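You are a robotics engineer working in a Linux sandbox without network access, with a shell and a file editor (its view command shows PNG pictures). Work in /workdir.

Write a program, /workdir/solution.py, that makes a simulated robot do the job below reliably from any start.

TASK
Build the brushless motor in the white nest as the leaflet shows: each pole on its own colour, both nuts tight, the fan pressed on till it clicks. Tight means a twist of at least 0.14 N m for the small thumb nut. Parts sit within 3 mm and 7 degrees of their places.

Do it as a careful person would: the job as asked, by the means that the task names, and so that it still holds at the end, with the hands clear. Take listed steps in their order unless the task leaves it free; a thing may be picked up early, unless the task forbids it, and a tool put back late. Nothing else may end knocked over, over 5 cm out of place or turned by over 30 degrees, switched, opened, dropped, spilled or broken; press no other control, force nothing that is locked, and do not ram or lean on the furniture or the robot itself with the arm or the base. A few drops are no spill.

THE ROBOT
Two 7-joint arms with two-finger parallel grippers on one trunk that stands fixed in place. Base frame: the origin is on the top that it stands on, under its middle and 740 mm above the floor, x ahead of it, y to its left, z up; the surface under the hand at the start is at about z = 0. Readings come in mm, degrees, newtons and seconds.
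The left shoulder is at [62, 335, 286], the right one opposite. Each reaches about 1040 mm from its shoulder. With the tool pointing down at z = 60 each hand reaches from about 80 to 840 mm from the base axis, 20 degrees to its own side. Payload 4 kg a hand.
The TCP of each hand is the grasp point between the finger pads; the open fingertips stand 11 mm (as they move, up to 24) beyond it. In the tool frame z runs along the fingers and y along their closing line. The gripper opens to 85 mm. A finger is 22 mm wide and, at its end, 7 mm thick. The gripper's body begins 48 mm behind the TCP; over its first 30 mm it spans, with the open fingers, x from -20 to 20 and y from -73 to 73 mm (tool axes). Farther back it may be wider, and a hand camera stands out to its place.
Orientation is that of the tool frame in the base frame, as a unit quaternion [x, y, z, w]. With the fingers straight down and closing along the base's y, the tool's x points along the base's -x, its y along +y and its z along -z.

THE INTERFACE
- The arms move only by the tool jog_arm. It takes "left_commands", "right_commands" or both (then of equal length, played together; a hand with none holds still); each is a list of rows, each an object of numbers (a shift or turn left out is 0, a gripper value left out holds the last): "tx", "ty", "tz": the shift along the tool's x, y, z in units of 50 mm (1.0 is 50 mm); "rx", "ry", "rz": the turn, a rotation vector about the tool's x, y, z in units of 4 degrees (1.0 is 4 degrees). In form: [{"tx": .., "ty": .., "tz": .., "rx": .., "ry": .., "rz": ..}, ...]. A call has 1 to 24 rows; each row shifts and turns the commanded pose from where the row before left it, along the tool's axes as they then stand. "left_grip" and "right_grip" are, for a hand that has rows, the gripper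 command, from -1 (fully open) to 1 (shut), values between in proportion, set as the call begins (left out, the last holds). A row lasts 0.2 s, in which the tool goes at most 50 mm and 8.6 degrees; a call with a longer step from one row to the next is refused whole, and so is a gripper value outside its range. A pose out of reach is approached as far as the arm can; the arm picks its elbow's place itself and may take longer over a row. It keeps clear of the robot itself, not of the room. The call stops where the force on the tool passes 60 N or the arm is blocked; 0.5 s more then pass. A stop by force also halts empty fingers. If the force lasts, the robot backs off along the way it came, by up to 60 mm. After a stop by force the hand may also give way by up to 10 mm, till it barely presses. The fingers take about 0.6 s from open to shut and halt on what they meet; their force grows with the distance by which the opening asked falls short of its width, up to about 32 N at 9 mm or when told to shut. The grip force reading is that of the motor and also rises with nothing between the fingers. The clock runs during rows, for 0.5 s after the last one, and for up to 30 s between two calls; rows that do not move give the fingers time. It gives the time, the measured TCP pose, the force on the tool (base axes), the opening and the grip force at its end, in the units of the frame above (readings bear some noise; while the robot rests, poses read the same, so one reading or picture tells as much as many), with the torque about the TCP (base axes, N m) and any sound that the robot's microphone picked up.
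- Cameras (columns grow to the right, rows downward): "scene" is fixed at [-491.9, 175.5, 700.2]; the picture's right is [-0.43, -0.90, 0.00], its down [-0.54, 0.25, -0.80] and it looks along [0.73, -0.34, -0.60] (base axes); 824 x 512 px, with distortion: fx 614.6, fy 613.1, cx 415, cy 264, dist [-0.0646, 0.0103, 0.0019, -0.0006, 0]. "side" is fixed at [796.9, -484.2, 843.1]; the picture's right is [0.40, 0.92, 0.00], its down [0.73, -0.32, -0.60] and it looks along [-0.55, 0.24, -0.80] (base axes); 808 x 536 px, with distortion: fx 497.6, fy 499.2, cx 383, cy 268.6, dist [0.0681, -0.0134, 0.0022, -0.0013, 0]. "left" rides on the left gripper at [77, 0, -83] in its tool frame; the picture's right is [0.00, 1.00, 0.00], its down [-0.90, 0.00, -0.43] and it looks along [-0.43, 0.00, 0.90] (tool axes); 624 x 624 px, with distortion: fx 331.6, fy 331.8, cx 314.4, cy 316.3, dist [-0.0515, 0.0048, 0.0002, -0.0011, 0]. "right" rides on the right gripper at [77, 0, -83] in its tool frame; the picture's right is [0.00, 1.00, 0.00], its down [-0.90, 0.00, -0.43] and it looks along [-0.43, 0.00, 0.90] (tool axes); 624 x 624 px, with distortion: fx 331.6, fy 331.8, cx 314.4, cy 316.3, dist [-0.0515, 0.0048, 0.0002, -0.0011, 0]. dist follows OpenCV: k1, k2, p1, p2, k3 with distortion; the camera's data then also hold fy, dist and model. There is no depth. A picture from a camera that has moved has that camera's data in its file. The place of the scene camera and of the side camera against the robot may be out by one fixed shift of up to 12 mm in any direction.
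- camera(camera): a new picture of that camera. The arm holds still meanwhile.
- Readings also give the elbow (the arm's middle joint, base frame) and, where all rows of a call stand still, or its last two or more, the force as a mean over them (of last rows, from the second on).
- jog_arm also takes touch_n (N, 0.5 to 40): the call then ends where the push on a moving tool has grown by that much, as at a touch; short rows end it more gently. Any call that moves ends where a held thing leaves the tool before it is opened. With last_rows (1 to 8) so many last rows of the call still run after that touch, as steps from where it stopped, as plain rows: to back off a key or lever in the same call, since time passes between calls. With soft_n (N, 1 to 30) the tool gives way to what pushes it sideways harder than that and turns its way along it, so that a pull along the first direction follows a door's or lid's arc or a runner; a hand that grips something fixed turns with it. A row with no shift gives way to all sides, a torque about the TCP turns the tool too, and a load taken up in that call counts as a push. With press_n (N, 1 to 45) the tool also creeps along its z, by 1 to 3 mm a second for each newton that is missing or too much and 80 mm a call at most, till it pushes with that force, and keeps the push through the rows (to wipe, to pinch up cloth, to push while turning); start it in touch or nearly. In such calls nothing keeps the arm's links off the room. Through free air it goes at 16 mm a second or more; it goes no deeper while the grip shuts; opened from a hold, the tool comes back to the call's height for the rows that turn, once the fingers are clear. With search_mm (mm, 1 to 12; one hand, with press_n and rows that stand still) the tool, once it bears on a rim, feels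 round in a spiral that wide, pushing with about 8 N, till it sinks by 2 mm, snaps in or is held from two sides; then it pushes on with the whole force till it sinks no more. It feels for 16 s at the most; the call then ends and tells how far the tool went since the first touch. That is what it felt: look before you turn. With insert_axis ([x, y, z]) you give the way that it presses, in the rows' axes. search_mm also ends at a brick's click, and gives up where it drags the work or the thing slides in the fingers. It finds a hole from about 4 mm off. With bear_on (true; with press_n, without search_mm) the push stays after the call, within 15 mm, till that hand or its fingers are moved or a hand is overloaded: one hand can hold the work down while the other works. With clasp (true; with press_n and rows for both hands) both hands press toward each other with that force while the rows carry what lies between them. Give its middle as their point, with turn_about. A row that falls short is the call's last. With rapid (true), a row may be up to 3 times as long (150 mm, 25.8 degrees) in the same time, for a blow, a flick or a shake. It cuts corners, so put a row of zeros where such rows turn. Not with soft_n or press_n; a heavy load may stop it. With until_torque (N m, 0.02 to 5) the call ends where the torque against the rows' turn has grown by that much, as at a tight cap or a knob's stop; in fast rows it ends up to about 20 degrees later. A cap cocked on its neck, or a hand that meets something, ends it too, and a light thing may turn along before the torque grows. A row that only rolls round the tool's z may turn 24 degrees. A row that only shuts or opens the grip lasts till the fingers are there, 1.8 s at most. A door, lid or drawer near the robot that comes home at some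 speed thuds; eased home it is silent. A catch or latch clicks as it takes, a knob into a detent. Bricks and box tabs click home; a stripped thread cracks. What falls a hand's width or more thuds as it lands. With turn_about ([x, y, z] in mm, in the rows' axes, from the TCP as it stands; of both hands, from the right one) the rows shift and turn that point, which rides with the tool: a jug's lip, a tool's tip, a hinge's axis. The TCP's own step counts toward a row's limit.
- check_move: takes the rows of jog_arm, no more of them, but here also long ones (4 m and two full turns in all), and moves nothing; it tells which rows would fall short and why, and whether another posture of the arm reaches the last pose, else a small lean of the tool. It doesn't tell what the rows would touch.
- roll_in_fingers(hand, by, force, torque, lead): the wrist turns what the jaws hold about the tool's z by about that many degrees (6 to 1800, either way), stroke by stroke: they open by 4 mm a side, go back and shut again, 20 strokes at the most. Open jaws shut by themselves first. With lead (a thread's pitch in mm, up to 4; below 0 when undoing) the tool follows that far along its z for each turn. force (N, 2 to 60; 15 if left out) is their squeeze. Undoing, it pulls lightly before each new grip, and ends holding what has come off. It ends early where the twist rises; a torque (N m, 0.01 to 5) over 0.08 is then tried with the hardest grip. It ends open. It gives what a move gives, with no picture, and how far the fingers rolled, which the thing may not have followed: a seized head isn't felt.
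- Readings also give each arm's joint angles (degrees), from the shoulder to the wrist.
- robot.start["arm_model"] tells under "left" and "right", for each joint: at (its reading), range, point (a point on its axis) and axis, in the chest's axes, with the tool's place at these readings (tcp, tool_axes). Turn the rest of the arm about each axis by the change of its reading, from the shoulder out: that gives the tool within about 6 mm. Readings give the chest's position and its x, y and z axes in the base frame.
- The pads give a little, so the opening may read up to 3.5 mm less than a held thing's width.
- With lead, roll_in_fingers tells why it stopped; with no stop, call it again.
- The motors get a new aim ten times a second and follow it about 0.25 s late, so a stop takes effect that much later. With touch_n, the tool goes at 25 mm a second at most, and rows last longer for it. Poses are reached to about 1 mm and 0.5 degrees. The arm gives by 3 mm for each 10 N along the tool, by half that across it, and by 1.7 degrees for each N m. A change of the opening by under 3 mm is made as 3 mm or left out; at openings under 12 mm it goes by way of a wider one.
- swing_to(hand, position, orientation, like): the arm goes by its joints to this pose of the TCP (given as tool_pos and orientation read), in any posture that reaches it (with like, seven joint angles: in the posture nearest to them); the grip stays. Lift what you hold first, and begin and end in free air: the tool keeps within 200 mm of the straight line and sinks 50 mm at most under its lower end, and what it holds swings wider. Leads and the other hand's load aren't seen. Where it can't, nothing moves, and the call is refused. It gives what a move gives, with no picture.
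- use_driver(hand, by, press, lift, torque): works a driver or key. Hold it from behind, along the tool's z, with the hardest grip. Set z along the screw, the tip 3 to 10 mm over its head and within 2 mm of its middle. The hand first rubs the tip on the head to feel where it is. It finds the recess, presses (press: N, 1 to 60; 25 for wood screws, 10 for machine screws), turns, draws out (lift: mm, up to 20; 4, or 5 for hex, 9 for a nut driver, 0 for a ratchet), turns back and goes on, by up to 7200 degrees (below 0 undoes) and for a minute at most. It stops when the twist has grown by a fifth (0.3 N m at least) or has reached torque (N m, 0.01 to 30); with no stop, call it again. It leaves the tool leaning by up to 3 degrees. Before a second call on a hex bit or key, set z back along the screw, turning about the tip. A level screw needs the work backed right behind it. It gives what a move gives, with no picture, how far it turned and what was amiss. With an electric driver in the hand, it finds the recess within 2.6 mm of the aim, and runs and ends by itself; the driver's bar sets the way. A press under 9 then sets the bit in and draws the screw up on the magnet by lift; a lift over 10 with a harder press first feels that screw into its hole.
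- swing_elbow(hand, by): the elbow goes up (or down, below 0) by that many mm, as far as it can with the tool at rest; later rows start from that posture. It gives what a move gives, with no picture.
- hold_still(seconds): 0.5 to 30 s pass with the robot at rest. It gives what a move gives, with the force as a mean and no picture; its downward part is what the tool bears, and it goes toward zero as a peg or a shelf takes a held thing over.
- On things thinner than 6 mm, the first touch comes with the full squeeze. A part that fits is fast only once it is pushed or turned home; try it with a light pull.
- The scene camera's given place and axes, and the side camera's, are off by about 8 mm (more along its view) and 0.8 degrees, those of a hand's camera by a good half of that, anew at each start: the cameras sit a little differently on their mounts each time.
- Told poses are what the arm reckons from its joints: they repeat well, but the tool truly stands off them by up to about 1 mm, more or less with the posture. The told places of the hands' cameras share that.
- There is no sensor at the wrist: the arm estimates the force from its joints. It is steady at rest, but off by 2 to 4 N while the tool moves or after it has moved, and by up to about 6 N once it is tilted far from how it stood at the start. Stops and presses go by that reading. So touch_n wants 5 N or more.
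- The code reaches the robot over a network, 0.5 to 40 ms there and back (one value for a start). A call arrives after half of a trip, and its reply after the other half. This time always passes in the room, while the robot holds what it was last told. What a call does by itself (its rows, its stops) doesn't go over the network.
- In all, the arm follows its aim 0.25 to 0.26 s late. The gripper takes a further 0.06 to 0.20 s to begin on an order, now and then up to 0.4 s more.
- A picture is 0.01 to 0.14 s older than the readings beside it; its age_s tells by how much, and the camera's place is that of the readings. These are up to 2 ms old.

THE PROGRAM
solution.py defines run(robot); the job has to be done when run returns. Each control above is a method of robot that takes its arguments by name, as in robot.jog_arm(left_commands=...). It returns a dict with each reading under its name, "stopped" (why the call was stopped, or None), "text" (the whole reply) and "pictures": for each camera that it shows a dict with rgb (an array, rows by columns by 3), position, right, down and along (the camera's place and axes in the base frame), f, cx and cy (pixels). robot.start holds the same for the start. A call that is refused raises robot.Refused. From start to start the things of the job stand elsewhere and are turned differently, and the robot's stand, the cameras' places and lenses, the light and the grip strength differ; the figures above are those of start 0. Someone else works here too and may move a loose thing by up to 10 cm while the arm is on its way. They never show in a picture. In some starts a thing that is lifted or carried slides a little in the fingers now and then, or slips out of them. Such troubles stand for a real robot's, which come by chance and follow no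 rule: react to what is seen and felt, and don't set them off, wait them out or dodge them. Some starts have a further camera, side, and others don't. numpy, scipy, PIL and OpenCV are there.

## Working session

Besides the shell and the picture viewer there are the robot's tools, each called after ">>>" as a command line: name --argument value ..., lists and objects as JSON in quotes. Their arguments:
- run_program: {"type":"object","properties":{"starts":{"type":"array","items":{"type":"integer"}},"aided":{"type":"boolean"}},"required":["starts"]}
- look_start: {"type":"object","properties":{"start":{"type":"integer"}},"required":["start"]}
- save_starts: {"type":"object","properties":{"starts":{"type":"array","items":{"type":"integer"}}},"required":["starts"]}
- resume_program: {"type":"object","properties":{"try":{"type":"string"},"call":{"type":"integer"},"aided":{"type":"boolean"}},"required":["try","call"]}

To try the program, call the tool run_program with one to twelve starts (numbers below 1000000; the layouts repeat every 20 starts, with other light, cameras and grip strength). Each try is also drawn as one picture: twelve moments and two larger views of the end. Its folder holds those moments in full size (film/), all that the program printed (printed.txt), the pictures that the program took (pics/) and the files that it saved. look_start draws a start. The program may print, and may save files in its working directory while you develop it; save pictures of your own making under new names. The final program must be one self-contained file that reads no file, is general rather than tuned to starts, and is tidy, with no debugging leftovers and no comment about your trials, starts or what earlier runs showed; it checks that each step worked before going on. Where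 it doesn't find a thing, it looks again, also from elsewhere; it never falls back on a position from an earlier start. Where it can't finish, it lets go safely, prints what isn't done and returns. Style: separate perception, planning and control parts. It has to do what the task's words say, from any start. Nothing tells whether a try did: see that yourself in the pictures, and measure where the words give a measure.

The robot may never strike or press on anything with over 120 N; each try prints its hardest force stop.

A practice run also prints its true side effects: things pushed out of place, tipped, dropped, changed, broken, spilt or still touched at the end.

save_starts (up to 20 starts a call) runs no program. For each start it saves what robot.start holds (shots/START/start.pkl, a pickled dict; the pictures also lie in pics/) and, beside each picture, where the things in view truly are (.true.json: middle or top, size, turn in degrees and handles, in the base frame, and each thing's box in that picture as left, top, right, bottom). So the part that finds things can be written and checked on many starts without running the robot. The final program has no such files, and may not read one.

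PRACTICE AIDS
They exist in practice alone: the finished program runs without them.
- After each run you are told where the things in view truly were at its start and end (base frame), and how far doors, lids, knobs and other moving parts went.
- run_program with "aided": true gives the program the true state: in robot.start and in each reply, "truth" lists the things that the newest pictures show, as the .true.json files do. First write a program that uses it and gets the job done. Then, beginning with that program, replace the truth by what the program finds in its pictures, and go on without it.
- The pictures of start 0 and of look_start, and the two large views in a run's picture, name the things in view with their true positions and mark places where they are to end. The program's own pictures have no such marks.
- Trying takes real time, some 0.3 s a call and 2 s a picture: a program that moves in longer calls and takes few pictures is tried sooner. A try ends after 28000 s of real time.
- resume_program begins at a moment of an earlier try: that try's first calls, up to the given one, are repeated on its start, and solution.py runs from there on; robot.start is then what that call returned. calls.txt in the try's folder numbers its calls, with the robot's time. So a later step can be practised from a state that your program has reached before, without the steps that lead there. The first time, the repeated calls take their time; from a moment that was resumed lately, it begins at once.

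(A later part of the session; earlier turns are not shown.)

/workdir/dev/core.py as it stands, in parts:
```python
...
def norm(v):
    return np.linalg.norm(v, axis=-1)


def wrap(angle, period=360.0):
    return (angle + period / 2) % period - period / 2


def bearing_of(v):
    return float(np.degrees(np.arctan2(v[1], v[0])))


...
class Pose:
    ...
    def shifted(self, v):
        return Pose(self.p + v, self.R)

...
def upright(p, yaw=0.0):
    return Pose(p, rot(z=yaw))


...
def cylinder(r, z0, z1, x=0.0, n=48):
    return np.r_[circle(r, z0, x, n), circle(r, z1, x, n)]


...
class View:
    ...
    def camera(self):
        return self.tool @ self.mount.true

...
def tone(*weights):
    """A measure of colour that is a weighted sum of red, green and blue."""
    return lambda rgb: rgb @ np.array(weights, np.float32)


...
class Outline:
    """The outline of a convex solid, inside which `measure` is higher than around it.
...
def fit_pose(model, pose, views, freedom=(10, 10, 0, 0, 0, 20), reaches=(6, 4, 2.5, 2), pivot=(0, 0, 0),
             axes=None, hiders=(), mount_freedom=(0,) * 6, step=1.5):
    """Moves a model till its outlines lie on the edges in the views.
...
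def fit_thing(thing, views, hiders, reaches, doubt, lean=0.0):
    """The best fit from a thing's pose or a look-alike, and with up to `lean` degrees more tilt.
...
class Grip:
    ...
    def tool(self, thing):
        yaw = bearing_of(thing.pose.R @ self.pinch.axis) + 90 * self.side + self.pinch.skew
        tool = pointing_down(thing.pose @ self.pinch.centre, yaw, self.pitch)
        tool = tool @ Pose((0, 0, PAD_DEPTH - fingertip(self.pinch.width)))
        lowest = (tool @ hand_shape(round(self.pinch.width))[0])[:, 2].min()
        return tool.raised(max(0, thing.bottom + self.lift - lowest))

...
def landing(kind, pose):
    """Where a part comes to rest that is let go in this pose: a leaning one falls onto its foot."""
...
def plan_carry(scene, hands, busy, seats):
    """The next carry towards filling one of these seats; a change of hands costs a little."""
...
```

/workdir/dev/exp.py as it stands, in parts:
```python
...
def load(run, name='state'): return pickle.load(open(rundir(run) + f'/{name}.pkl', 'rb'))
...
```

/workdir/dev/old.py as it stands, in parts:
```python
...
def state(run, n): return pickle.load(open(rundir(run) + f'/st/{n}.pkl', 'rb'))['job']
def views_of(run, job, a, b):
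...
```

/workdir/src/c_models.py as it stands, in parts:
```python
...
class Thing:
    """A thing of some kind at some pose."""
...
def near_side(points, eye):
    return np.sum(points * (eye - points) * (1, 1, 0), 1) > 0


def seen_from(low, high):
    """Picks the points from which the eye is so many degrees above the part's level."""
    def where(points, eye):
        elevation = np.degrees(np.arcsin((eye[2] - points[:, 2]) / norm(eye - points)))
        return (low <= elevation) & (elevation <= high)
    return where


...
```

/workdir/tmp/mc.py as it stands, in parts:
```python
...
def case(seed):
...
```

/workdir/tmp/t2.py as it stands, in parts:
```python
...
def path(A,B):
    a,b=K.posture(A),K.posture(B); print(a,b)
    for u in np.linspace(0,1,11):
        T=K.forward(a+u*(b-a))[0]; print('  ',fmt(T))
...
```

```bash
cd /workdir; cat dev/trial.py dev/drops.py dev/old.py dev/off.py dev/sol_trial.py dev/build.py; cat tmp/w12.py; cat tmp/w5.py tmp/w6.py
```

```text
"""Runs core.Job with logs; the job itself never sees the truth."""
from dbg import *
import core, sys, re, time, copyreg, traceback
sys.path.insert(0, '/workdir/tmp')
ALL = {k.name: k for k in vars(core).values() if isinstance(k, Kind)} | {k.name: k for k in KINDS}
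def kind_named(n): return ALL[n]
copyreg.pickle(Kind, lambda k: (kind_named, (k.name,)))
class Spy(Counter):
    t = 0
    def __getattr__(s, name):
        f = Counter.__getattr__(s, name)
        def call(**k):
            r = f(**k)
            if name == 'roll_in_fingers' and not os.path.exists('roll.txt'): open('roll.txt', 'w').write(str(list(r)) + r['text'])
            if name != 'camera':
                s.t = r['time_s']
                side = k.get('hand') or ('left' if 'left_commands' in k else 'right')
                opts = {a: (round(v, 2) if isinstance(v, float) else v) for a, v in k.items() if not a.endswith('commands') and a not in ('hand', 'position', 'orientation', 'like')}
                line = f"{s.n} {name[:5]} {side[0]} {opts or ''} at {np.array(r[side + '_tool_pos'])} F {np.array(r[side + '_wrist_force'])} w {r[side + '_gripper_width']} t {r['time_s']} {(r['stopped'] or '')[:90]} {r.get('heard') or ''}"
                with open('moves.txt', 'a') as o: print(line, file=o)
                if r.get('heard') or (r['stopped'] and 'touch_n' not in k): log('  !', line[:260])
            return r
        return call
def near_truth(spy, thing):
    key = thing.kind.name.split(); c = [t for t in spy.truth or [] if key[-1] in t['name'] and (key[-1] not in ('pole', 'flange') or key[0] in t['name'])]
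    return min(c, key=lambda t: norm(np.array(t['centre']) - thing.middle), default=None)
def vs_truth(spy, thing):
    t = near_truth(spy, thing)
    if t is None: return ''
    dy = wrap(t['yaw'] - thing.pose.yaw, thing.kind.period) if thing.kind.period >= 30 and thing.stands else 0
    return f"truth-est {(np.array(t['centre']) - thing.middle).round(1)} dyaw {dy:.0f} tilt {t['tilt']:.0f}"
class Trial:
    def __init__(s, robot, state=None, cls=Job):
        s.spy = spy = Spy(robot); s.shots = []; s.fits = []; s.t0 = time.time()
        if state:
            st = pickle.load(open(state, 'rb')); s.job = st['job']; s.job.__class__ = cls; spy.n = st['n']; s.job.robot = spy
            for h in s.job.hands: h.robot = spy
        else: s.job = cls(spy)
        look = Hand.look
        def spy_look(h):
            v = look(h); v.n = spy.n; v.side = h.side; v.truth = spy.truth; s.shots.append(v); return v
        Hand.look = spy_look
        fit0 = core.fit_pose; s.quiet = 0; s.recent = []; s.best = lambda: f's{max(s.recent):.2f}'
        def spy_fit(model, pose, views, *a, **k):
            f = fit0(model, pose, views, *a, **k)
            s.last = f'{((f.pose.p - pose.p) @ upright((0,0,0), views[0].tool.yaw).R).round(1)} {wrap(f.pose.yaw - pose.yaw):.1f}deg s{f.score:.2f} l{f.length:.0f}' if len(views) else ''; s.recent.append(f.score)
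            if not s.quiet and len(views) == 1:
                v = views[0]; name = ([q.name for q in ALL.values() if q.model is model] + ['model'])[0]
                who = sys._getframe(1).f_code.co_name
                s.fits.append(dict(n=v.n, name=name, who=who, start=pose, pose=f.pose, score=f.score, length=f.length, hiders=k.get('hiders', ())))
                if who != 'fit_thing' and who != '<listcomp>':
                    log(f'    {v.n} {who} {name}: {((f.pose.p - pose.p) @ upright((0,0,0), v.tool.yaw).R).round(1)} {wrap(f.pose.yaw - pose.yaw):.1f}deg s{f.score:.2f} l{f.length:.0f}')
            return f
        core.fit_pose = spy_fit
        ft = core.fit_thing
        def spy_ft(thing, views, *a, **k):
            f = ft(thing, views, *a, **k)
            if not s.quiet: log(f'    {views[0].n} look {thing.kind.name}: {(f.pose.p - thing.pose.p).round(1)} {norm(rotvec(f.pose.R @ thing.pose.R.T)):.0f}deg s{f.score:.2f} l{f.length:.0f}', vs_truth(spy, Thing(thing.kind, f.pose)))
            return f
        core.fit_thing = spy_ft
        def wrap_method(owner, name, before=None, after=None, quiet=False):
            if not hasattr(owner, name): return
            f = getattr(owner, name)
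            def g(*a, **k):
                if before: before(*a, **k)
                s.quiet += quiet
                try: r = f(*a, **k)
                finally: s.quiet -= quiet
                if after: after(r, *a, **k)
                return r
            setattr(owner, name, g)
        s.wrap = wrap_method
        wrap_method(Scene, 'find_parts', quiet=True, after=lambda r, sc, v, k: log('parts', spy.n, 'missing', [k.name for k in r], 'lying', [(t.kind.name, t.middle.round()) for t in sc.loose if not t.stands]))
        wrap_method(Scene, 'find_nest_and_leaflet', quiet=True)
        wrap_method(Job, 'calibrate', after=lambda r, j, h, v: log('calib', h.side, h.nest.p.round(1), (h.mount.true.p - h.mount.told.p).round(1), len(r)))
        wrap_method(core, 'plan_carry', after=lambda p, *a: p and log(f"--- {spy.n} t{spy.t:.0f} {p.thing.kind.name} {p.hand.side[0]} {p.thing.middle.round()} " + ('' if p.seat else f'-> stop {p.pose.p.round()} tilt {p.pose.tilt:.0f} ') + f"pitch {p.grip.pitch} w{p.grip.pinch.width}/{p.grip.opening:.0f} c{p.cost:.0f}"))
        wrap_method(Job, 'fetch', before=lambda j, seats: s.save())
        wrap_method(Job, 'get_free', before=lambda j: spy.n and (s.save(), log('FREE', spy.n)))
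        wrap_method(Job, 'straighten', before=lambda j, h, seat, n: log('STRAIGHTEN', spy.n, seat.kind.name))
        wrap_method(core, 'pocket_colours', after=lambda r, *a: log('pockets', r))
        wrap_method(core, 'shows_in_place', quiet=True, after=lambda r, k, p, v: log(f'    {spy.n} check {k.name} {r} {s.last}', vs_truth(spy, Thing(k, p))) if not r or k.count == 1 or k is NUT else None)
        wrap_method(core, 'find_over', quiet=True, after=lambda r, k, p, h, v: log(f'    {spy.n} inspect {k.name}', None if r is None else f'{(r.p - p.p).round(1)} tilt {r.tilt:.1f} d{displacement(k, r, p):.1f}', s.best(), vs_truth(spy, Thing(k, p))), before=lambda *a: s.recent.clear())
        wrap_method(Hand, 'close_on', after=lambda r, h, w: log(f'    {spy.n} width {h.opening}'))
        s.goal = None
        wrap_method(Job, 'lower', before=lambda j, h, seat, pose, *a: setattr(s, 'goal', pose @ h.load.pose.inv), after=lambda *a: setattr(s, 'goal', None))
        wrap_method(Hand, 'feel_down', after=lambda r, h, *a, **k: log(f"    {spy.n} feel {'hit' if r else 'free'} {((h.pose.p - s.goal.p) @ upright((0,0,0), h.pose.yaw).R).round(1) if s.goal else h.pose.p} F{h.force.round()}"))
        wrap_method(Hand, 'push_to', after=lambda r, h, g, *a, **k: log(f"    {spy.n} pushed by {r:.1f} {(h.pose.p - g.p).round(1)} F{h.force.round()}"))
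        wrap_method(Hand, 'roll', after=lambda r, h, *a, **k: log(f"    {spy.n} roll z {h.pose.p[2]:.1f} yaw {h.pose.yaw:.0f} {r[:60]}", {k: v for k, v in h.reply.items() if 'roll' in k or 'turn' in k}))
        core.print = lambda *a: (log('PRINT', spy.n, *a), print(spy.n, *a))
    def save(s):
        j = s.job; j.robot = None
        keep = [h.reply for h in j.hands]
        for h in j.hands: h.robot = None; h.reply = {k: v for k, v in h.reply.items() if k != 'pictures'}
        os.makedirs('st', exist_ok=True); pickle.dump(dict(job=j, n=s.spy.n), open(f'st/{s.spy.n}.pkl', 'wb'))
        j.robot = s.spy
        for h, r in zip(j.hands, keep): h.robot = s.spy; h.reply = r
    def end(s):
        for v in s.shots: v._clear = None; v.__dict__.pop('paints', None)
        pickle.dump(dict(shots=s.shots, fits=s.fits), open('shots.pkl', 'wb'))
        log(f'END {s.spy.n} t{s.spy.t:.0f} real {time.time() - s.t0:.0f}')
    def go(s, f=None):
        try: (f or s.job.build)()
        except Exception: log(traceback.format_exc()); print('CRASH')
        s.end()
"""Practice only: lets parts fall on purpose to test the recovery."""
from trial import *
ROUNDS = [['thumb nut', 'red pole', 'rotor'], ['bearing', 'connection ring', 'housing'], ['fan', 'rear flange', 'front flange'], ['thumb nut', 'blue pole', 'yellow pole']]
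class Drops(Job):
    rounds = ROUNDS
    def seats_of(s, kind): return [seat for seats in s.steps for seat in seats if seat.kind is kind]
    def drop(s, kind, rng):
        plan = s.fetch(s.seats_of(kind)); hand = plan.hand
        hover = hover_pose(s.scene, hand.load, plan.pose); a = hand.pose
        for _ in range(20):
            p = a.p + rng.uniform(0.1, 0.75) * (hover.p - a.p); p[2] = max(a.p[2] + 30, rng.uniform(90, 190))
            if norm(p[:2] - s.scene.nest.p[:2]) < 50: continue
            try: hand.travel(s.scene, Pose(p, rot(*(rng.uniform(0, 8) * heading(rng.uniform(0, 360)))) @ a.R)); break
            except NoWay: pass
        d = hover.p - a.p; d = (d / norm(d) * (1, 1, 0) * rng.uniform(3, 14)) @ hand.pose.R / 50
        hand.load = None; log('DROP', kind.name, hand.pose.p.round())
        hand.jog([dict(tx=d[0], ty=d[1], tz=d[2])] * 4 + [{}] * 4, grip=float(np.clip(1 - (hand.opening + 12) / 42.5, -1, 1)))
        hand.aim = hand.pose
        hand.move(hand.pose.raised(40))
    def truth_of(s, kind):
        key = kind.name.split()
        return [t for t in s.robot.truth if key[-1] in t['name'] and (key[-1] not in ('pole', 'flange') or key[0] in t['name'])]
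    def resurvey(s):
        s.get_free(); s.scene.find_parts(s.survey(), [])
    def recover(s, kind, twins):
        for attempt in range(3):
            if attempt: s.resurvey()
            for thing in s.scene.loose:
                if thing.kind is kind and any(norm(thing.middle - m) < 5 for m in twins): thing.kind = twin_kind(kind)
            log('FOUND', kind.name, [(t.middle.round().tolist(), round(t.pose.tilt)) for t in s.scene.loose if t.kind is kind], 'truth', [(t['centre'], t['tilt'], t['yaw']) for t in s.truth_of(kind)])
            try:
                plan = s.fetch(s.seats_of(kind)); h = plan.hand
                s.measure_load(h, h.look(), lifted=True); th = Thing(kind, h.pose @ h.load.pose)
                log('RECOVERED', kind.name, attempt, f'tilt {th.pose.tilt:.0f}', vs_truth(s.robot, th))
                s.get_free(); return
            except (Trouble, s.robot.Refused) as e: log('PRINT', s.robot.n, e)
            finally:
                for thing in s.scene.loose: thing.kind = ALL[thing.kind.name]
        log('FAILED', kind.name); s.resurvey()
    def build(s):
        rng = np.random.default_rng(int(abs(s.hands[0].pose.p.sum()) * 10))
        s.get_free(); s.get_ready()
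        for names in s.rounds:
            dropped = []
            for name in names:
                kind = ALL[name]
                try:
                    s.drop(kind, rng); dropped.append((kind, [t.middle for t in s.scene.loose if t.kind is kind]))
                except (Trouble, s.robot.Refused) as e: log('PRINT', s.robot.n, 'before drop', e); s.resurvey()
            s.resurvey()
            for kind, twins in dropped: s.recover(kind, twins)
        s.stand_clear()
def twin_kind(kind):
    k = Kind.__new__(Kind); k.__dict__.update(kind.__dict__); return k
"""offline access to a practice run without shots.pkl"""
from drops import *
import json
def state(run, n): return pickle.load(open(rundir(run) + f'/st/{n}.pkl', 'rb'))['job']
def views_of(run, job, a, b):
    d = rundir(run); rows = {int(l.split()[0]): l for l in open(d + '/moves.txt')}; out = []
    calls = [k for k in range(1, max(rows) + 2) if k not in rows]
    files = sorted((f for f in glob.glob(d + '/pics/*.json') if not os.path.basename(f).startswith('000')), key=lambda f: int(os.path.basename(f).split('_')[0]))
    for n, f in zip(calls, files):
        if a <= n <= b:
            side = f[:-5].split('_')[-1]; pic = json.load(open(f)); pic['rgb'] = cv2.imread(f[:-5] + '.png')[..., ::-1].copy(); m = job.hands[side == 'right'].mount
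            last = rows[max(k for k in rows if k < n and rows[k].split()[2] == side[0])]
            v = View(pic, m, camera_pose(pic) @ m.told.inv, float(re.search(r' w (\S+)', last).group(1))); v.n = n; v.side = side; out.append(v)
    return out
def seats_of(job, name): return [s for seats in job.steps for s in seats if s.kind.name == name]
import sys; sys.path.insert(0,'/workdir/dev'); sys.path.insert(0,'/workdir/tmp')
from dbg import *
from tr import truth
from t5 import kind_of, truth_scene
def load_raw(n, calibrated=True):
    d = pickle.load(open(glob.glob(f'/workdir/runs/02[89]_start{n}')[0] + '/raw.pkl', 'rb'))
    M = {}
    for s, (p, R, p2, R2) in d['mounts'].items():
        M[s] = Mount(Pose(p, R))
        if calibrated: M[s].true = Pose(p2, R2)
    V = []
    for r in d['raw']:
        pic = dict(rgb=r['rgb'], f=r['lens'][0,0], fy=r['lens'][1,1], cx=r['lens'][0,2], cy=r['lens'][1,2], dist=r['dist'], position=[0,0,0], right=[1,0,0], down=[0,1,0], along=[0,0,1])
        v = View(pic, M[r['side']], Pose(r['p'], r['R']), r['opening']); v.tag = r['tag']; v.side = r['side']; V.append(v)
    arms = [Kinematics(d['start'], k) for k in ('left', 'right')]
    return V, truth_scene(truth(n % 20), arms), d, arms
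import sys
sys.path.insert(0, '/workdir/dev')
from trial import *
def run(robot):
    Trial(robot).go()
import glob, sys
src = ''.join(open(f).read() for f in sorted(glob.glob('/workdir/src/*.py')))
open('/workdir/dev/core.py', 'w').write(src.rstrip() + '\n')
if len(sys.argv) > 1 and sys.argv[1] == 'final':
    open('/workdir/solution.py', 'w').write(src.rstrip() + '\n')
import sys; sys.path.insert(0,'/workdir/dev')
from old import *
head, boss = cylinder(9.75, 4.2, 12.7), cylinder(5.8, 0, 4.2)
base=NUT.model
def ends(lo):
    return base[:3]+[Outline(circle(2.65,13),DARK,seen_from(lo,90)),Outline(circle(3.1,1.8),DARK,seen_from(-90,-lo))]+base[5:]
def sil(m,*extra): return [Outline(head,m,behind=[boss]),Outline(boss,m,behind=[head]),*extra]
NB=tone(0.3,0.4,-1.0)
V={'now':base,'sil brassy':sil(brassy),'sil Y':sil(HUES['yellow']),'sil -B':sil(tone(0,0,-1)),'sil NB':sil(NB),
   'olive':sil(lambda c:200*(c[...,0]+c[...,1]-2*c[...,2])/(c.sum(-1)+20))}
data=[]
for run,n,a,b,c,yaw in((163,246,210,246,(475,-421,10),-98),(169,247,212,247,(395,-209,10),-65)):
    job=state(f'039_start{run}',n)
    data+=[(v,c,yaw) for v in views_of(f'039_start{run}',job,a,b) if norm(v.camera.p-c)<200]
for k,m in V.items():
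    out=[]
    for v,c,yaw in data:
        fits=[fit_pose(m,upright((c[0]+1,c[1]-1,0),t)@NUT.stances[1],[v],(6,6,.3,0,0,15),(12,8,5,3,2),(0,0,6.5)) for t in range(0,360,45)]
        f=max(fits,key=lambda f:f.score**2.5*f.length); out.append(f'{wrap(bearing_of(f.pose.R[:,2])-yaw):.0f}/{100*f.score:.0f}')
    print(k,*out)
import sys; sys.path.insert(0,'/workdir/dev')
from trial import *
head, boss = cylinder(9.7, 4.2, 12.8), cylinder(5.8, 0, 4.2)
far=lambda *s: ~near_side(*s)|BESIDE(*s)
def wide(points,eye):
    return (np.sum(points[:,:2]*eye[:2],1)<0.3*norm(points[:,:2])*norm(eye[:2]))|BESIDE(points,eye)
Y=HUES['yellow']; RB=tone(.8,0,-.8)
def M(meas,r=9.7,z1=12.8,wh=None,hr=2.7,hz=13):
    h=cylinder(r,4.2,z1); return [Outline(h,meas,wh,[boss]),Outline(boss,meas,behind=[h]),Outline(circle(hr,hz),DARK,ABOVE)]
V={'lin':M(RB),'linfar':M(RB,wh=far),'linfarY':M(Y,wh=far),'linfar98':M(RB,9.85,12.6,far),'linfar hr':M(RB,9.75,12.7,far,2.6),'linfar hz':M(RB,9.75,12.7,far,2.6,12.7),
 'top':[Outline(circle(9.6,12.9),WARM,ABOVE),Outline(circle(2.6,12.8),DARK,ABOVE)]}
for who in('look','measure_load'):
  out=pickle.load(open(f'tmp/thumb_nut_{who}.pkl','rb'))
  for k,m in V.items():
    r=[]
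    for d,v,f in out:
        if who=='look': g=fit_pose(m,f['start'],[v],(6,6,.3,0,0,15),(12,8,5,3,2),(0,0,6.5),hiders=f['hiders'])
        else: g=fit_pose(m,f['start'],[v],(2,.5,.1,0,0,2) if f['start'].p[2]<20 else (.15,.1,3,0,0,2),(8,6,4,2.5,2),axes=upright((0,0,0),v.tool.yaw).R)
        t=min([t for t in v.truth if 'nut' in t['name']],key=lambda t:norm(t['centre']-g.pose.p))
        e=(t['centre']-g.pose@(0,0,6.5))@upright((0,0,0),v.tool.yaw).R
        r.append((g.score,g.length,*e))
    r=np.array(r); print(who,k,np.percentile(r[:,0],[0,10,50]).round(2),r[:,1].min(),r[:,2:].mean(0),r[:,2:].std(0))
import sys,time; sys.path.insert(0,'/workdir/dev')
from off import *
head, boss = cylinder(9.7, 4.2, 12.8), cylinder(5.8, 0, 4.2)
old=[Outline(head, brassy, behind=[boss]), Outline(boss, brassy, behind=[head]), Outline(circle(2.7, 13), DARK, ABOVE)]+NUT.model[4:]
new=NUT.model; ims=[]
for n in map(int,sys.argv[1:]):
  V,ts,d,arms=load_raw(n); S=[v for v in V if v.tag=='survey']
  sc=Scene(ts.shoulders); sc.nest,sc.leaflet=ts.nest,ts.leaflet
  for t in ts.loose:
    if t.kind is NUT:
      out=f'{n} {t.middle.round()}'
      for m in (old,new):
        NUT.model=m; f=fit_thing(t,S,sc.hiders(),(5,3,2,2),2.5); out+=f' | s{f.score:.2f} l{f.length:.0f} tilt{f.pose.tilt:.0f}'
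      print(out,flush=True)
      if n==69: ims+=[draw(v,[(new,t.pose)],size=50,sc=4) for v in S if mask_at(v.clear,v.project(t.points)).any()][:6]
save(ims,6)
```

```bash
cd /workdir; kill 1641; cat > tmp/mc1.py <<'EOF'
import sys,faulthandler; sys.path.insert(0,'/workdir/tmp')
faulthandler.dump_traceback_later(40,repeat=True)
from mc import *
sc,hands,seat,t=case(0); print(seat.kind.name,t.middle,t.pose.tilt,flush=True)
t0=time.time(); p=plan_carry(sc,hands,hands[0],[seat]); print(p,time.time()-t0)
EOF
timeout 90 python3 tmp/mc1.py 2>&1 | tail -50
```

```text
thumb nut [ 235.94 -300.35    6.5 ] 179.99999914622634
<core.Plan object at 0x7f59065d4410> 14.798941373825073
```

```bash
cd /workdir; cat > tmp/mc1.py <<'EOF'
import sys,faulthandler; sys.path.insert(0,'/workdir/tmp')
faulthandler.dump_traceback_later(100,repeat=True)
from mc import *
sc,hands,seat,t=case(int(sys.argv[1])); print(seat.kind.name,t.middle,t.pose.tilt,flush=True); busy=hands[0]
for _ in range(5):
    t0=time.time(); p=plan_carry(sc,hands,busy,[seat])
    if p is None: print('NONE',time.time()-t0); break
    busy=p.hand; print(p.thing.kind.name,p.hand.side,p.grip.pitch,p.pose.tilt,p.pose.p,p.seat,time.time()-t0,flush=True)
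    if p.seat: break
    p.thing.pose=landing(p.thing.kind,p.pose)
EOF
timeout 150 python3 tmp/mc1.py 0 2>&1 | tail -50
```

```text
thumb nut [ 235.94 -300.35    6.5 ] 179.99999914622634
thumb nut l -20 90.0 [153.25 -34.37   9.81] None 14.30654788017273
Timeout (0:01:40)!
Thread 0x00007f91050c2780 (most recent call first):
  <invalid frame>
thumb nut l 0 90.0 [195.63 -76.75   9.81] None 95.75159978866577
thumb nut l -40 0.0 [190. -80.   0.] None 19.743597269058228
thumb nut l 0 0.0 [ 343.67 -202.02   98.  ] <core.Seat object at 0x7f90eaf57df0> 7.250164985656738
```

```bash
cd /workdir; grep -hE "^(FOUND).*nut" runs/039_start*/log.txt | cut -c1-220; ls tmp/*.pkl; cat > tmp/w13.py <<'EOF'
import sys; sys.path.insert(0,'/workdir/dev')
from old import *
head, boss = cylinder(9.75, 4.2, 12.7), cylinder(5.8, 0, 4.2)
base=list(NUT.model)
olive=lambda c:200*(c[...,0]+c[...,1]-2*c[...,2])/(c.sum(-1)+20)
def M(m,hi=40,lo=-45):
    B=seen_from(lo,hi); far=lambda p,e: ~near_side(p,e)&~B(p,e)
    return [Outline(head,HUES['yellow'],far,[boss]),Outline(head,m,B,[boss]),Outline(boss,m,behind=[head]),*base[3:]]
V={'now':base,'olive':M(olive),'-B':M(tone(0,0,-1)),'olive55':M(olive,55,-55),'olive65':M(olive,65,-65),
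 'oliveall':[Outline(head,olive,behind=[boss]),Outline(boss,olive,behind=[head]),*base[3:]]}
data=[]
for run,n,a,b,c,yaw in((163,246,210,246,(475,-421,10),-98),(169,247,212,247,(395,-209,10),-65)):
    job=state(f'039_start{run}',n)
    data+=[(v,c,yaw) for v in views_of(f'039_start{run}',job,a,b) if norm(v.camera.p-c)<200]
data=data[::2]
for k,m in V.items():
    out=[]; NUT.model=m
    for v,c,yaw in data:
        f=fit_thing(Thing(NUT,upright((c[0]+1,c[1]-1,0),yaw+15)@NUT.stances[1]),[v],[],(12,8,5,3,2),1.1)
        out.append(f'{wrap(bearing_of(f.pose.R[:,2])-yaw):.0f}/{100*f.score:.0f}' if 45<f.pose.tilt<135 else f'T{f.pose.tilt:.0f}/{100*f.score:.0f}')
    print(k,*out)
for who in('look','measure_load'):
  out=pickle.load(open(f'tmp/thumb_nut_{who}.pkl','rb'))
  for k,m in V.items():
    r=[]; NUT.model=m
    for d,v,f in out:
        if who=='look': g=fit_thing(Thing(NUT,f['start'] if f['start'].tilt<5 else NUT.stances[0].shifted(f['start'].p*(1,1,0))),[v],f['hiders'],(12,8,5,3,2),1.1)
        else: g=fit_pose(m,f['start'],[v],(2,.5,.1,0,0,2) if f['start'].p[2]<20 else (.15,.1,3,0,0,2),(8,6,4,2.5,2),axes=upright((0,0,0),v.tool.yaw).R)
        t=min([t for t in v.truth if 'nut' in t['name']],key=lambda t:norm(t['centre']-g.pose.p))
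        e=(t['centre']-g.pose@(0,0,6.5))@upright((0,0,0),v.tool.yaw).R
        r.append((g.score,g.pose.tilt>10,*e))
    r=np.array(r); print(who,k,len(r),np.percentile(r[:,0],[0,10,50]).round(2),r[:,1].sum(),r[:,2:].mean(0),r[:,2:].std(0))
EOF
time python3 tmp/w13.py
```

```text
FOUND thumb nut [([35.0, -155.0, 10.0], 90)] truth [([292.0, -447.0, 7.0], 0, 172.0), ([38.0, -153.0, 10.0], 90, -45.0)]
FOUND thumb nut [([544.0, -434.0, 10.0], 90)] truth [([150.0, -317.0, 7.0], 0, 26.0), ([542.0, -435.0, 10.0], 90, 86.0)]
FOUND thumb nut [([476.0, -420.0, 10.0], 90)] truth [([150.0, -317.0, 7.0], 0, 26.0), ([475.0, -421.0, 10.0], 90, -98.0)]
FOUND thumb nut [([479.0, -421.0, 10.0], 90)] truth [([150.0, -317.0, 7.0], 0, 26.0), ([475.0, -421.0, 10.0], 90, -98.0)]
FOUND thumb nut [([189.0, -72.0, 7.0], 0)] truth [([189.0, -72.0, 7.0], 0, 9.0), ([475.0, -421.0, 10.0], 90, -98.0)]
FOUND thumb nut [([236.0, 116.0, 7.0], 0)] truth [([236.0, 116.0, 7.0], 0, -7.0), ([177.0, -61.0, 7.0], 0, 111.0)]
FOUND thumb nut [([236.0, 116.0, 7.0], 0)] truth [([236.0, 116.0, 7.0], 0, -7.0), ([177.0, -61.0, 7.0], 0, 111.0)]
FOUND thumb nut [([236.0, 116.0, 7.0], 0)] truth [([236.0, 116.0, 7.0], 0, -7.0), ([177.0, -61.0, 7.0], 0, 111.0)]
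FOUND thumb nut [([463.0, -181.0, 10.0], 90)] truth [([461.0, -181.0, 10.0], 90, 106.0), ([164.0, -271.0, 7.0], 0, -76.0)]
FOUND thumb nut [([395.0, -209.0, 10.0], 90)] truth [([395.0, -209.0, 10.0], 90, -65.0), ([164.0, -271.0, 7.0], 0, -76.0)]
FOUND thumb nut [([396.0, -210.0, 10.0], 90)] truth [([395.0, -209.0, 10.0], 90, -65.0), ([164.0, -271.0, 7.0], 0, -76.0)]
FOUND thumb nut [([113.0, -26.0, 7.0], 0)] truth [([395.0, -209.0, 10.0], 90, -65.0), ([164.0, -271.0, 7.0], 0, -76.0)]
FOUND thumb nut [([369.0, -79.0, 10.0], 0)] truth [([105.0, -208.0, 7.0], 0, -100.0), ([369.0, -79.0, 11.0], 0, 35.0)]
tmp/checks.pkl
tmp/corr14.pkl
tmp/fan_measure_load.pkl
tmp/poses.pkl
tmp/sc_031_start86.pkl
tmp/sc_031_start88.pkl
tmp/scene60.pkl
tmp/thumb_nut_look.pkl
tmp/thumb_nut_measure_load.pkl
now -122/50 137/63 37/65 93/87 95/85 -39/59 -142/56 -142/59 -142/57 129/51
olive -32/59 -40/68 -41/64 92/86 95/81 -38/58 -42/57 139/58 -142/58 -150/48
-B -138/57 -141/63 -43/62 89/72 90/84 -42/51 -43/55 -139/56 -141/51 39/48
olive55 87/61 89/66 87/70 92/86 95/81 89/64 T0/68 86/70 87/71 91/79
olive65 87/61 89/66 87/70 92/86 95/81 89/64 T0/68 86/70 87/71 91/79
oliveall 87/61 89/66 87/70 92/86 95/81 89/64 T0/68 86/70 87/71 91/79
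look now 21 [0.62 0.94 1.  ] 0.0 [-0.42  0.09  0.33] [0.57 0.38 0.1 ]
look olive 21 [0.62 0.94 1.  ] 0.0 [-0.42  0.09  0.33] [0.57 0.38 0.1 ]
look -B 21 [0.62 0.94 1.  ] 0.0 [-0.42  0.09  0.33] [0.57 0.38 0.1 ]
look olive55 21 [0.62 0.94 1.  ] 0.0 [-0.42  0.09  0.33] [0.57 0.38 0.1 ]
look olive65 21 [0.39 0.48 0.57] 0.0 [-0.8   0.09  0.33] [0.69 0.38 0.11]
look oliveall 21 [0.44 0.49 0.56] 0.0 [-0.59  0.12  0.32] [0.54 0.38 0.11]
measure_load now 40 [0.31 1.   1.  ] 0.0 [-0.3   0.04  0.16] [0.51 0.49 0.34]
measure_load olive 40 [0.31 1.   1.  ] 0.0 [-0.3   0.04  0.16] [0.51 0.49 0.34]
measure_load -B 40 [0.31 1.   1.  ] 0.0 [-0.3   0.04  0.16] [0.51 0.49 0.34]
measure_load olive55 40 [0.46 0.59 0.74] 0.0 [-0.54  0.03  0.05] [0.65 0.49 0.47]
measure_load olive65 40 [0.47 0.6  0.78] 0.0 [-0.26  0.04  0.05] [0.53 0.49 0.46]
measure_load oliveall 40 [0.47 0.6  0.78] 0.0 [-0.26  0.04  0.05] [0.53 0.49 0.46]
real	0m16.295s
user	0m16.281s
sys	0m0.130s
```

```bash
cd /workdir; grep -hE "^(FOUND).*(bearing|rotor|ring|fan|flange|housing)" runs/039_start*/log.txt | cut -c1-200 | uniq; cat dev/dbg.py | head -60; ls runs/039_start164/st runs/039_start171/st | tr '\n' ' '
```

```text
FOUND rotor [([444.0, -111.0, 12.0], 90)] truth [([443.0, -110.0, 11.0], 90, -58.0)]
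FOUND rotor [([444.0, -110.0, 12.0], 90)] truth [([443.0, -110.0, 11.0], 90, -58.0)]
FOUND bearing [([430.0, -88.0, 3.0], 0)] truth [([438.0, -55.0, 74.0], 4, 129.0)]
FOUND connection ring [([264.0, 98.0, 4.0], 0)] truth [([264.0, 98.0, 6.0], 180, 88.0), ([150.0, -60.0, 4.0], 180, -152.0)]
FOUND connection ring [([264.0, 99.0, 4.0], 0)] truth [([264.0, 98.0, 6.0], 180, 88.0), ([150.0, -60.0, 4.0], 180, -152.0)]
FOUND housing [([212.0, 249.0, 28.0], 90)] truth [([211.0, 249.0, 28.0], 90, 141.0)]
FOUND fan [] truth [([161.0, 86.0, 8.0], 173, 176.0)]
FOUND rear flange [([443.0, -281.0, 5.0], 0)] truth [([442.0, -281.0, 5.0], 0, -118.0)]
FOUND rear flange [([438.0, -279.0, 5.0], 0)] truth [([438.0, -279.0, 5.0], 0, -119.0)]
FOUND front flange [] truth [([179.0, 40.0, 43.0], 18, 23.0)]
FOUND rotor [([343.0, 171.0, 12.0], 90)] truth [([343.0, 171.0, 11.0], 90, 32.0)]
FOUND bearing [([245.0, -242.0, 3.0], 0)] truth [([245.0, -243.0, 4.0], 0, -50.0)]
FOUND connection ring [([271.0, 196.0, 5.0], 0)] truth [([271.0, 196.0, 6.0], 180, 168.0), ([151.0, -219.0, 4.0], 0, -83.0)]
FOUND connection ring [([270.0, 196.0, 5.0], 0)] truth [([271.0, 196.0, 6.0], 180, 168.0), ([151.0, -219.0, 4.0], 0, -83.0)]
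FOUND connection ring [([271.0, 195.0, 5.0], 0)] truth [([271.0, 196.0, 6.0], 180, 168.0), ([151.0, -219.0, 4.0], 0, -83.0)]
FOUND housing [([89.0, 21.0, 28.0], 90)] truth [([90.0, 21.0, 28.0], 90, -141.0)]
FOUND housing [([89.0, 21.0, 27.0], 90)] truth [([90.0, 21.0, 28.0], 90, -141.0)]
FOUND housing [([89.0, 21.0, 28.0], 90)] truth [([90.0, 21.0, 28.0], 90, -141.0)]
FOUND fan [([260.0, 274.0, 8.0], 0)] truth [([259.0, 274.0, 8.0], 0, 128.0)]
FOUND fan [([225.0, 282.0, 8.0], 0)] truth [([225.0, 282.0, 8.0], 0, 121.0)]
FOUND rear flange [([398.0, -64.0, 6.0], 0)] truth [([397.0, -63.0, 7.0], 3, 8.0)]
FOUND front flange [([239.0, 146.0, 37.0], 0)] truth [([239.0, 146.0, 36.0], 0, -96.0)]
FOUND rotor [([378.0, 66.0, 12.0], 90)] truth [([377.0, 66.0, 12.0], 93, -128.0)]
FOUND bearing [] truth [([402.0, -13.0, 11.0], 113, -97.0)]
FOUND bearing [([403.0, -13.0, 4.0], 0)] truth [([402.0, -13.0, 11.0], 113, -97.0)]
FOUND connection ring [([311.0, 212.0, 7.0], 0)] truth [([311.0, 212.0, 6.0], 0, -120.0), ([402.0, -13.0, 11.0], 113, -97.0)]
FOUND housing [([384.0, 534.0, 27.0], 90)] truth [([384.0, 532.0, 28.0], 90, 101.0)]
FOUND fan [([196.0, 76.0, 8.0], 180)] truth [([196.0, 76.0, 8.0], 180, 106.0)]
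FOUND rotor [([334.0, 77.0, 12.0], 90)] truth [([334.0, 77.0, 11.0], 90, -165.0)]
FOUND bearing [([257.0, 55.0, 4.0], 0)] truth [([257.0, 56.0, 4.0], 180, -158.0)]
FOUND connection ring [([288.0, 182.0, 5.0], 0)] truth [([288.0, 183.0, 6.0], 180, 165.0), ([410.0, 180.0, 4.0], 180, -128.0)]
FOUND connection ring [([289.0, 182.0, 5.0], 0)] truth [([288.0, 183.0, 6.0], 180, 165.0), ([410.0, 180.0, 4.0], 180, -128.0)]
FOUND housing [([176.0, -21.0, 28.0], 90)] truth [([177.0, -20.0, 28.0], 90, 126.0)]
FOUND fan [([353.0, 109.0, 8.0], 180)] truth [([412.0, 300.0, 8.0], 0, 68.0)]
FOUND fan [([353.0, 108.0, 8.0], 180)] truth [([412.0, 300.0, 8.0], 0, 68.0)]
FOUND rear flange [([392.0, -120.0, 5.0], 0)] truth [([558.0, -313.0, 5.0], 0, -71.0)]
FOUND front flange [([160.0, 125.0, 37.0], 0)] truth [([315.0, 349.0, 36.0], 0, 18.0)]
FOUND rotor [] truth [([294.0, 142.0, 11.0], 90, -85.0)]
FOUND bearing [] truth [([519.0, 77.0, 11.0], 90, 0.0)]
FOUND connection ring [([344.0, 164.0, 6.0], 0)] truth [([344.0, 164.0, 10.0], 20, -35.0), ([519.0, 77.0, 11.0], 90, 0.0)]
FOUND connection ring [([345.0, 164.0, 6.0], 0)] truth [([344.0, 164.0, 10.0], 20, -35.0), ([519.0, 77.0, 11.0], 90, 0.0)]
FOUND housing [([219.0, 83.0, 28.0], 90)] truth [([219.0, 83.0, 28.0], 90, 177.0)]
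FOUND rotor [([361.0, 86.0, 11.0], 90)] truth [([360.0, 85.0, 11.0], 90, -159.0)]
FOUND rotor [([361.0, 85.0, 11.0], 90)] truth [([360.0, 85.0, 11.0], 90, -159.0)]
FOUND bearing [([126.0, -23.0, 4.0], 0)] truth [([125.0, -23.0, 4.0], 0, -39.0)]
FOUND bearing [([149.0, -57.0, 3.0], 0)] truth [([149.0, -57.0, 4.0], 180, -165.0)]
FOUND bearing [([150.0, -57.0, 3.0], 0)] truth [([149.0, -57.0, 18.0], 180, -165.0)]
FOUND connection ring [([185.0, 319.0, 4.0], 0)] truth [([185.0, 319.0, 6.0], 180, -13.0), ([149.0, -57.0, 18.0], 180, -165.0)]
FOUND housing [([260.0, 344.0, 24.0], 0)] truth [([260.0, 343.0, 24.0], 180, 2.0)]
FOUND fan [([297.0, 197.0, 8.0], 0)] truth [([386.0, 329.0, 8.0], 0, -161.0)]
FOUND rear flange [([367.0, -13.0, 5.0], 0)] truth [([385.0, -85.0, 5.0], 0, -90.0)]
from core import *
import pickle, glob, os
np.set_printoptions(precision=2, suppress=True, linewidth=200)
def log(*a):
    with open('log.txt', 'a') as f: print(*a, file=f)
def fmt(P): return f"{P.p} yaw {wrap(P.yaw):.1f} tilt {min(P.tilt,180-P.tilt):.2f}"
def draw(v, items, centre=None, size=160, sc=3, g=0.75, label=''):
    """items: [(model, pose)]"""
    c = items[0][1] @ [0, 0, 10] if centre is None else np.array(centre, float)
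    u = np.round(v.project(c) - size // 2).astype(int)
    im = cv2.warpAffine(v.rgb, np.array([[sc, 0, -sc * u[0]], [0, sc, -sc * u[1]]], float), (int(size * sc),) * 2, flags=cv2.INTER_CUBIC)
    im = (255 * (im / 255.) ** g).astype(np.uint8)
    for model, pose in items:
        for o in model:
            P, n = o.samples(v, pose, 2.0); px = v.project(pose @ P); ok = mask_at(v.clear, px)
            for p in (px[ok] - u) * sc: cv2.circle(im, tuple(np.round(p * 16).astype(int)), 12, (255, 0, 255), -1, cv2.LINE_AA, 4)
    im = np.ascontiguousarray(im[::-1, ::-1])
    cv2.putText(im, label, (3, 14), 0, 0.5, (255, 255, 0), 1)
    return im
def tile(ims, cols):
    h = max(i.shape[0] for i in ims); w = max(i.shape[1] for i in ims)
    ims = [cv2.copyMakeBorder(i, 0, h - i.shape[0], 0, w - i.shape[1], 0) for i in ims]
    while len(ims) % cols: ims.append(np.zeros_like(ims[0]))
    return np.vstack([np.hstack(ims[i:i + cols]) for i in range(0, len(ims), cols)])
def save(ims, cols, name='/workdir/tmp/a.png'): cv2.imwrite(name, tile(list(ims), min(cols, len(ims)))[..., ::-1])
def rundir(run): return sorted(glob.glob(f'/workdir/runs/{run}*'))[0]
class Counter:
    """wraps the robot: counts calls"""
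    def __init__(s, robot, n=0): s.r, s.n, s.start, s.Refused, s.truth = robot, n, robot.start, robot.Refused, robot.start.get('truth')
    def __getattr__(s, name):
        f = getattr(s.r, name)
        def call(**k):
            s.n += 1
            r = f(**k)
            if r.get('truth'): s.truth = r['truth']
            return r
        return call
    def tr(s, name): return [(t['centre'], t['yaw'], t['tilt']) for t in s.truth if name in t['name']]
def residuals(model, items, reach=2.5):
    """items: [(view, pose, hiders)] -> per outline: n, share found, median offset mm, share within .9px"""
    out = []
    for k, o in enumerate(model):
        offs, n, near = [], 0, 0
        for v, pose, *hid in items:
            P, N, E, c = match_outlines([o], pose, v, reach, hid[0] if hid else (), 1.5); n += c
            if len(P):
                W = pose @ P; e = np.sum((E - v.project(W)) * N, 1); near += np.sum(abs(e) < .9)
                offs += list(e * ((v.camera.inv @ W)[:, 2] / v.lens[0, 0]))
        if n: out.append(f'{k}: n{n} f{len(offs)/n:.2f} ok{near/n:.2f} {np.median(offs) if offs else 0:+.2f}')
    return ' | '.join(out)
runs/039_start164/st: 111.pkl 149.pkl 189.pkl 227.pkl 267.pkl 324.pkl 335.pkl 347.pkl 359.pkl 374.pkl 391.pkl 407.pkl 446.pkl 484.pkl 524.pkl 562.pkl 574.pkl 585.pkl 622.pkl 633.pkl 670.pkl 689.pkl 69.pkl 703.pkl 743.pkl 773.pkl 812.pkl 83.pkl 845.pkl 883.pkl 97.pkl  runs/039_start171/st: 111.pkl 149.pkl 161.pkl 172.pkl 210.pkl 221.pkl 261.pkl 299.pkl 339.pkl 353.pkl 370.pkl 409.pkl 448.pkl 486.pkl 526.pkl 564.pkl 567.pkl 607.pkl 610.pkl 649.pkl 652.pkl 69.pkl 690.pkl 730.pkl 768.pkl 819.pkl 83.pkl 859.pkl 873.pkl 887.pkl 896.pkl 97.pkl 
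```

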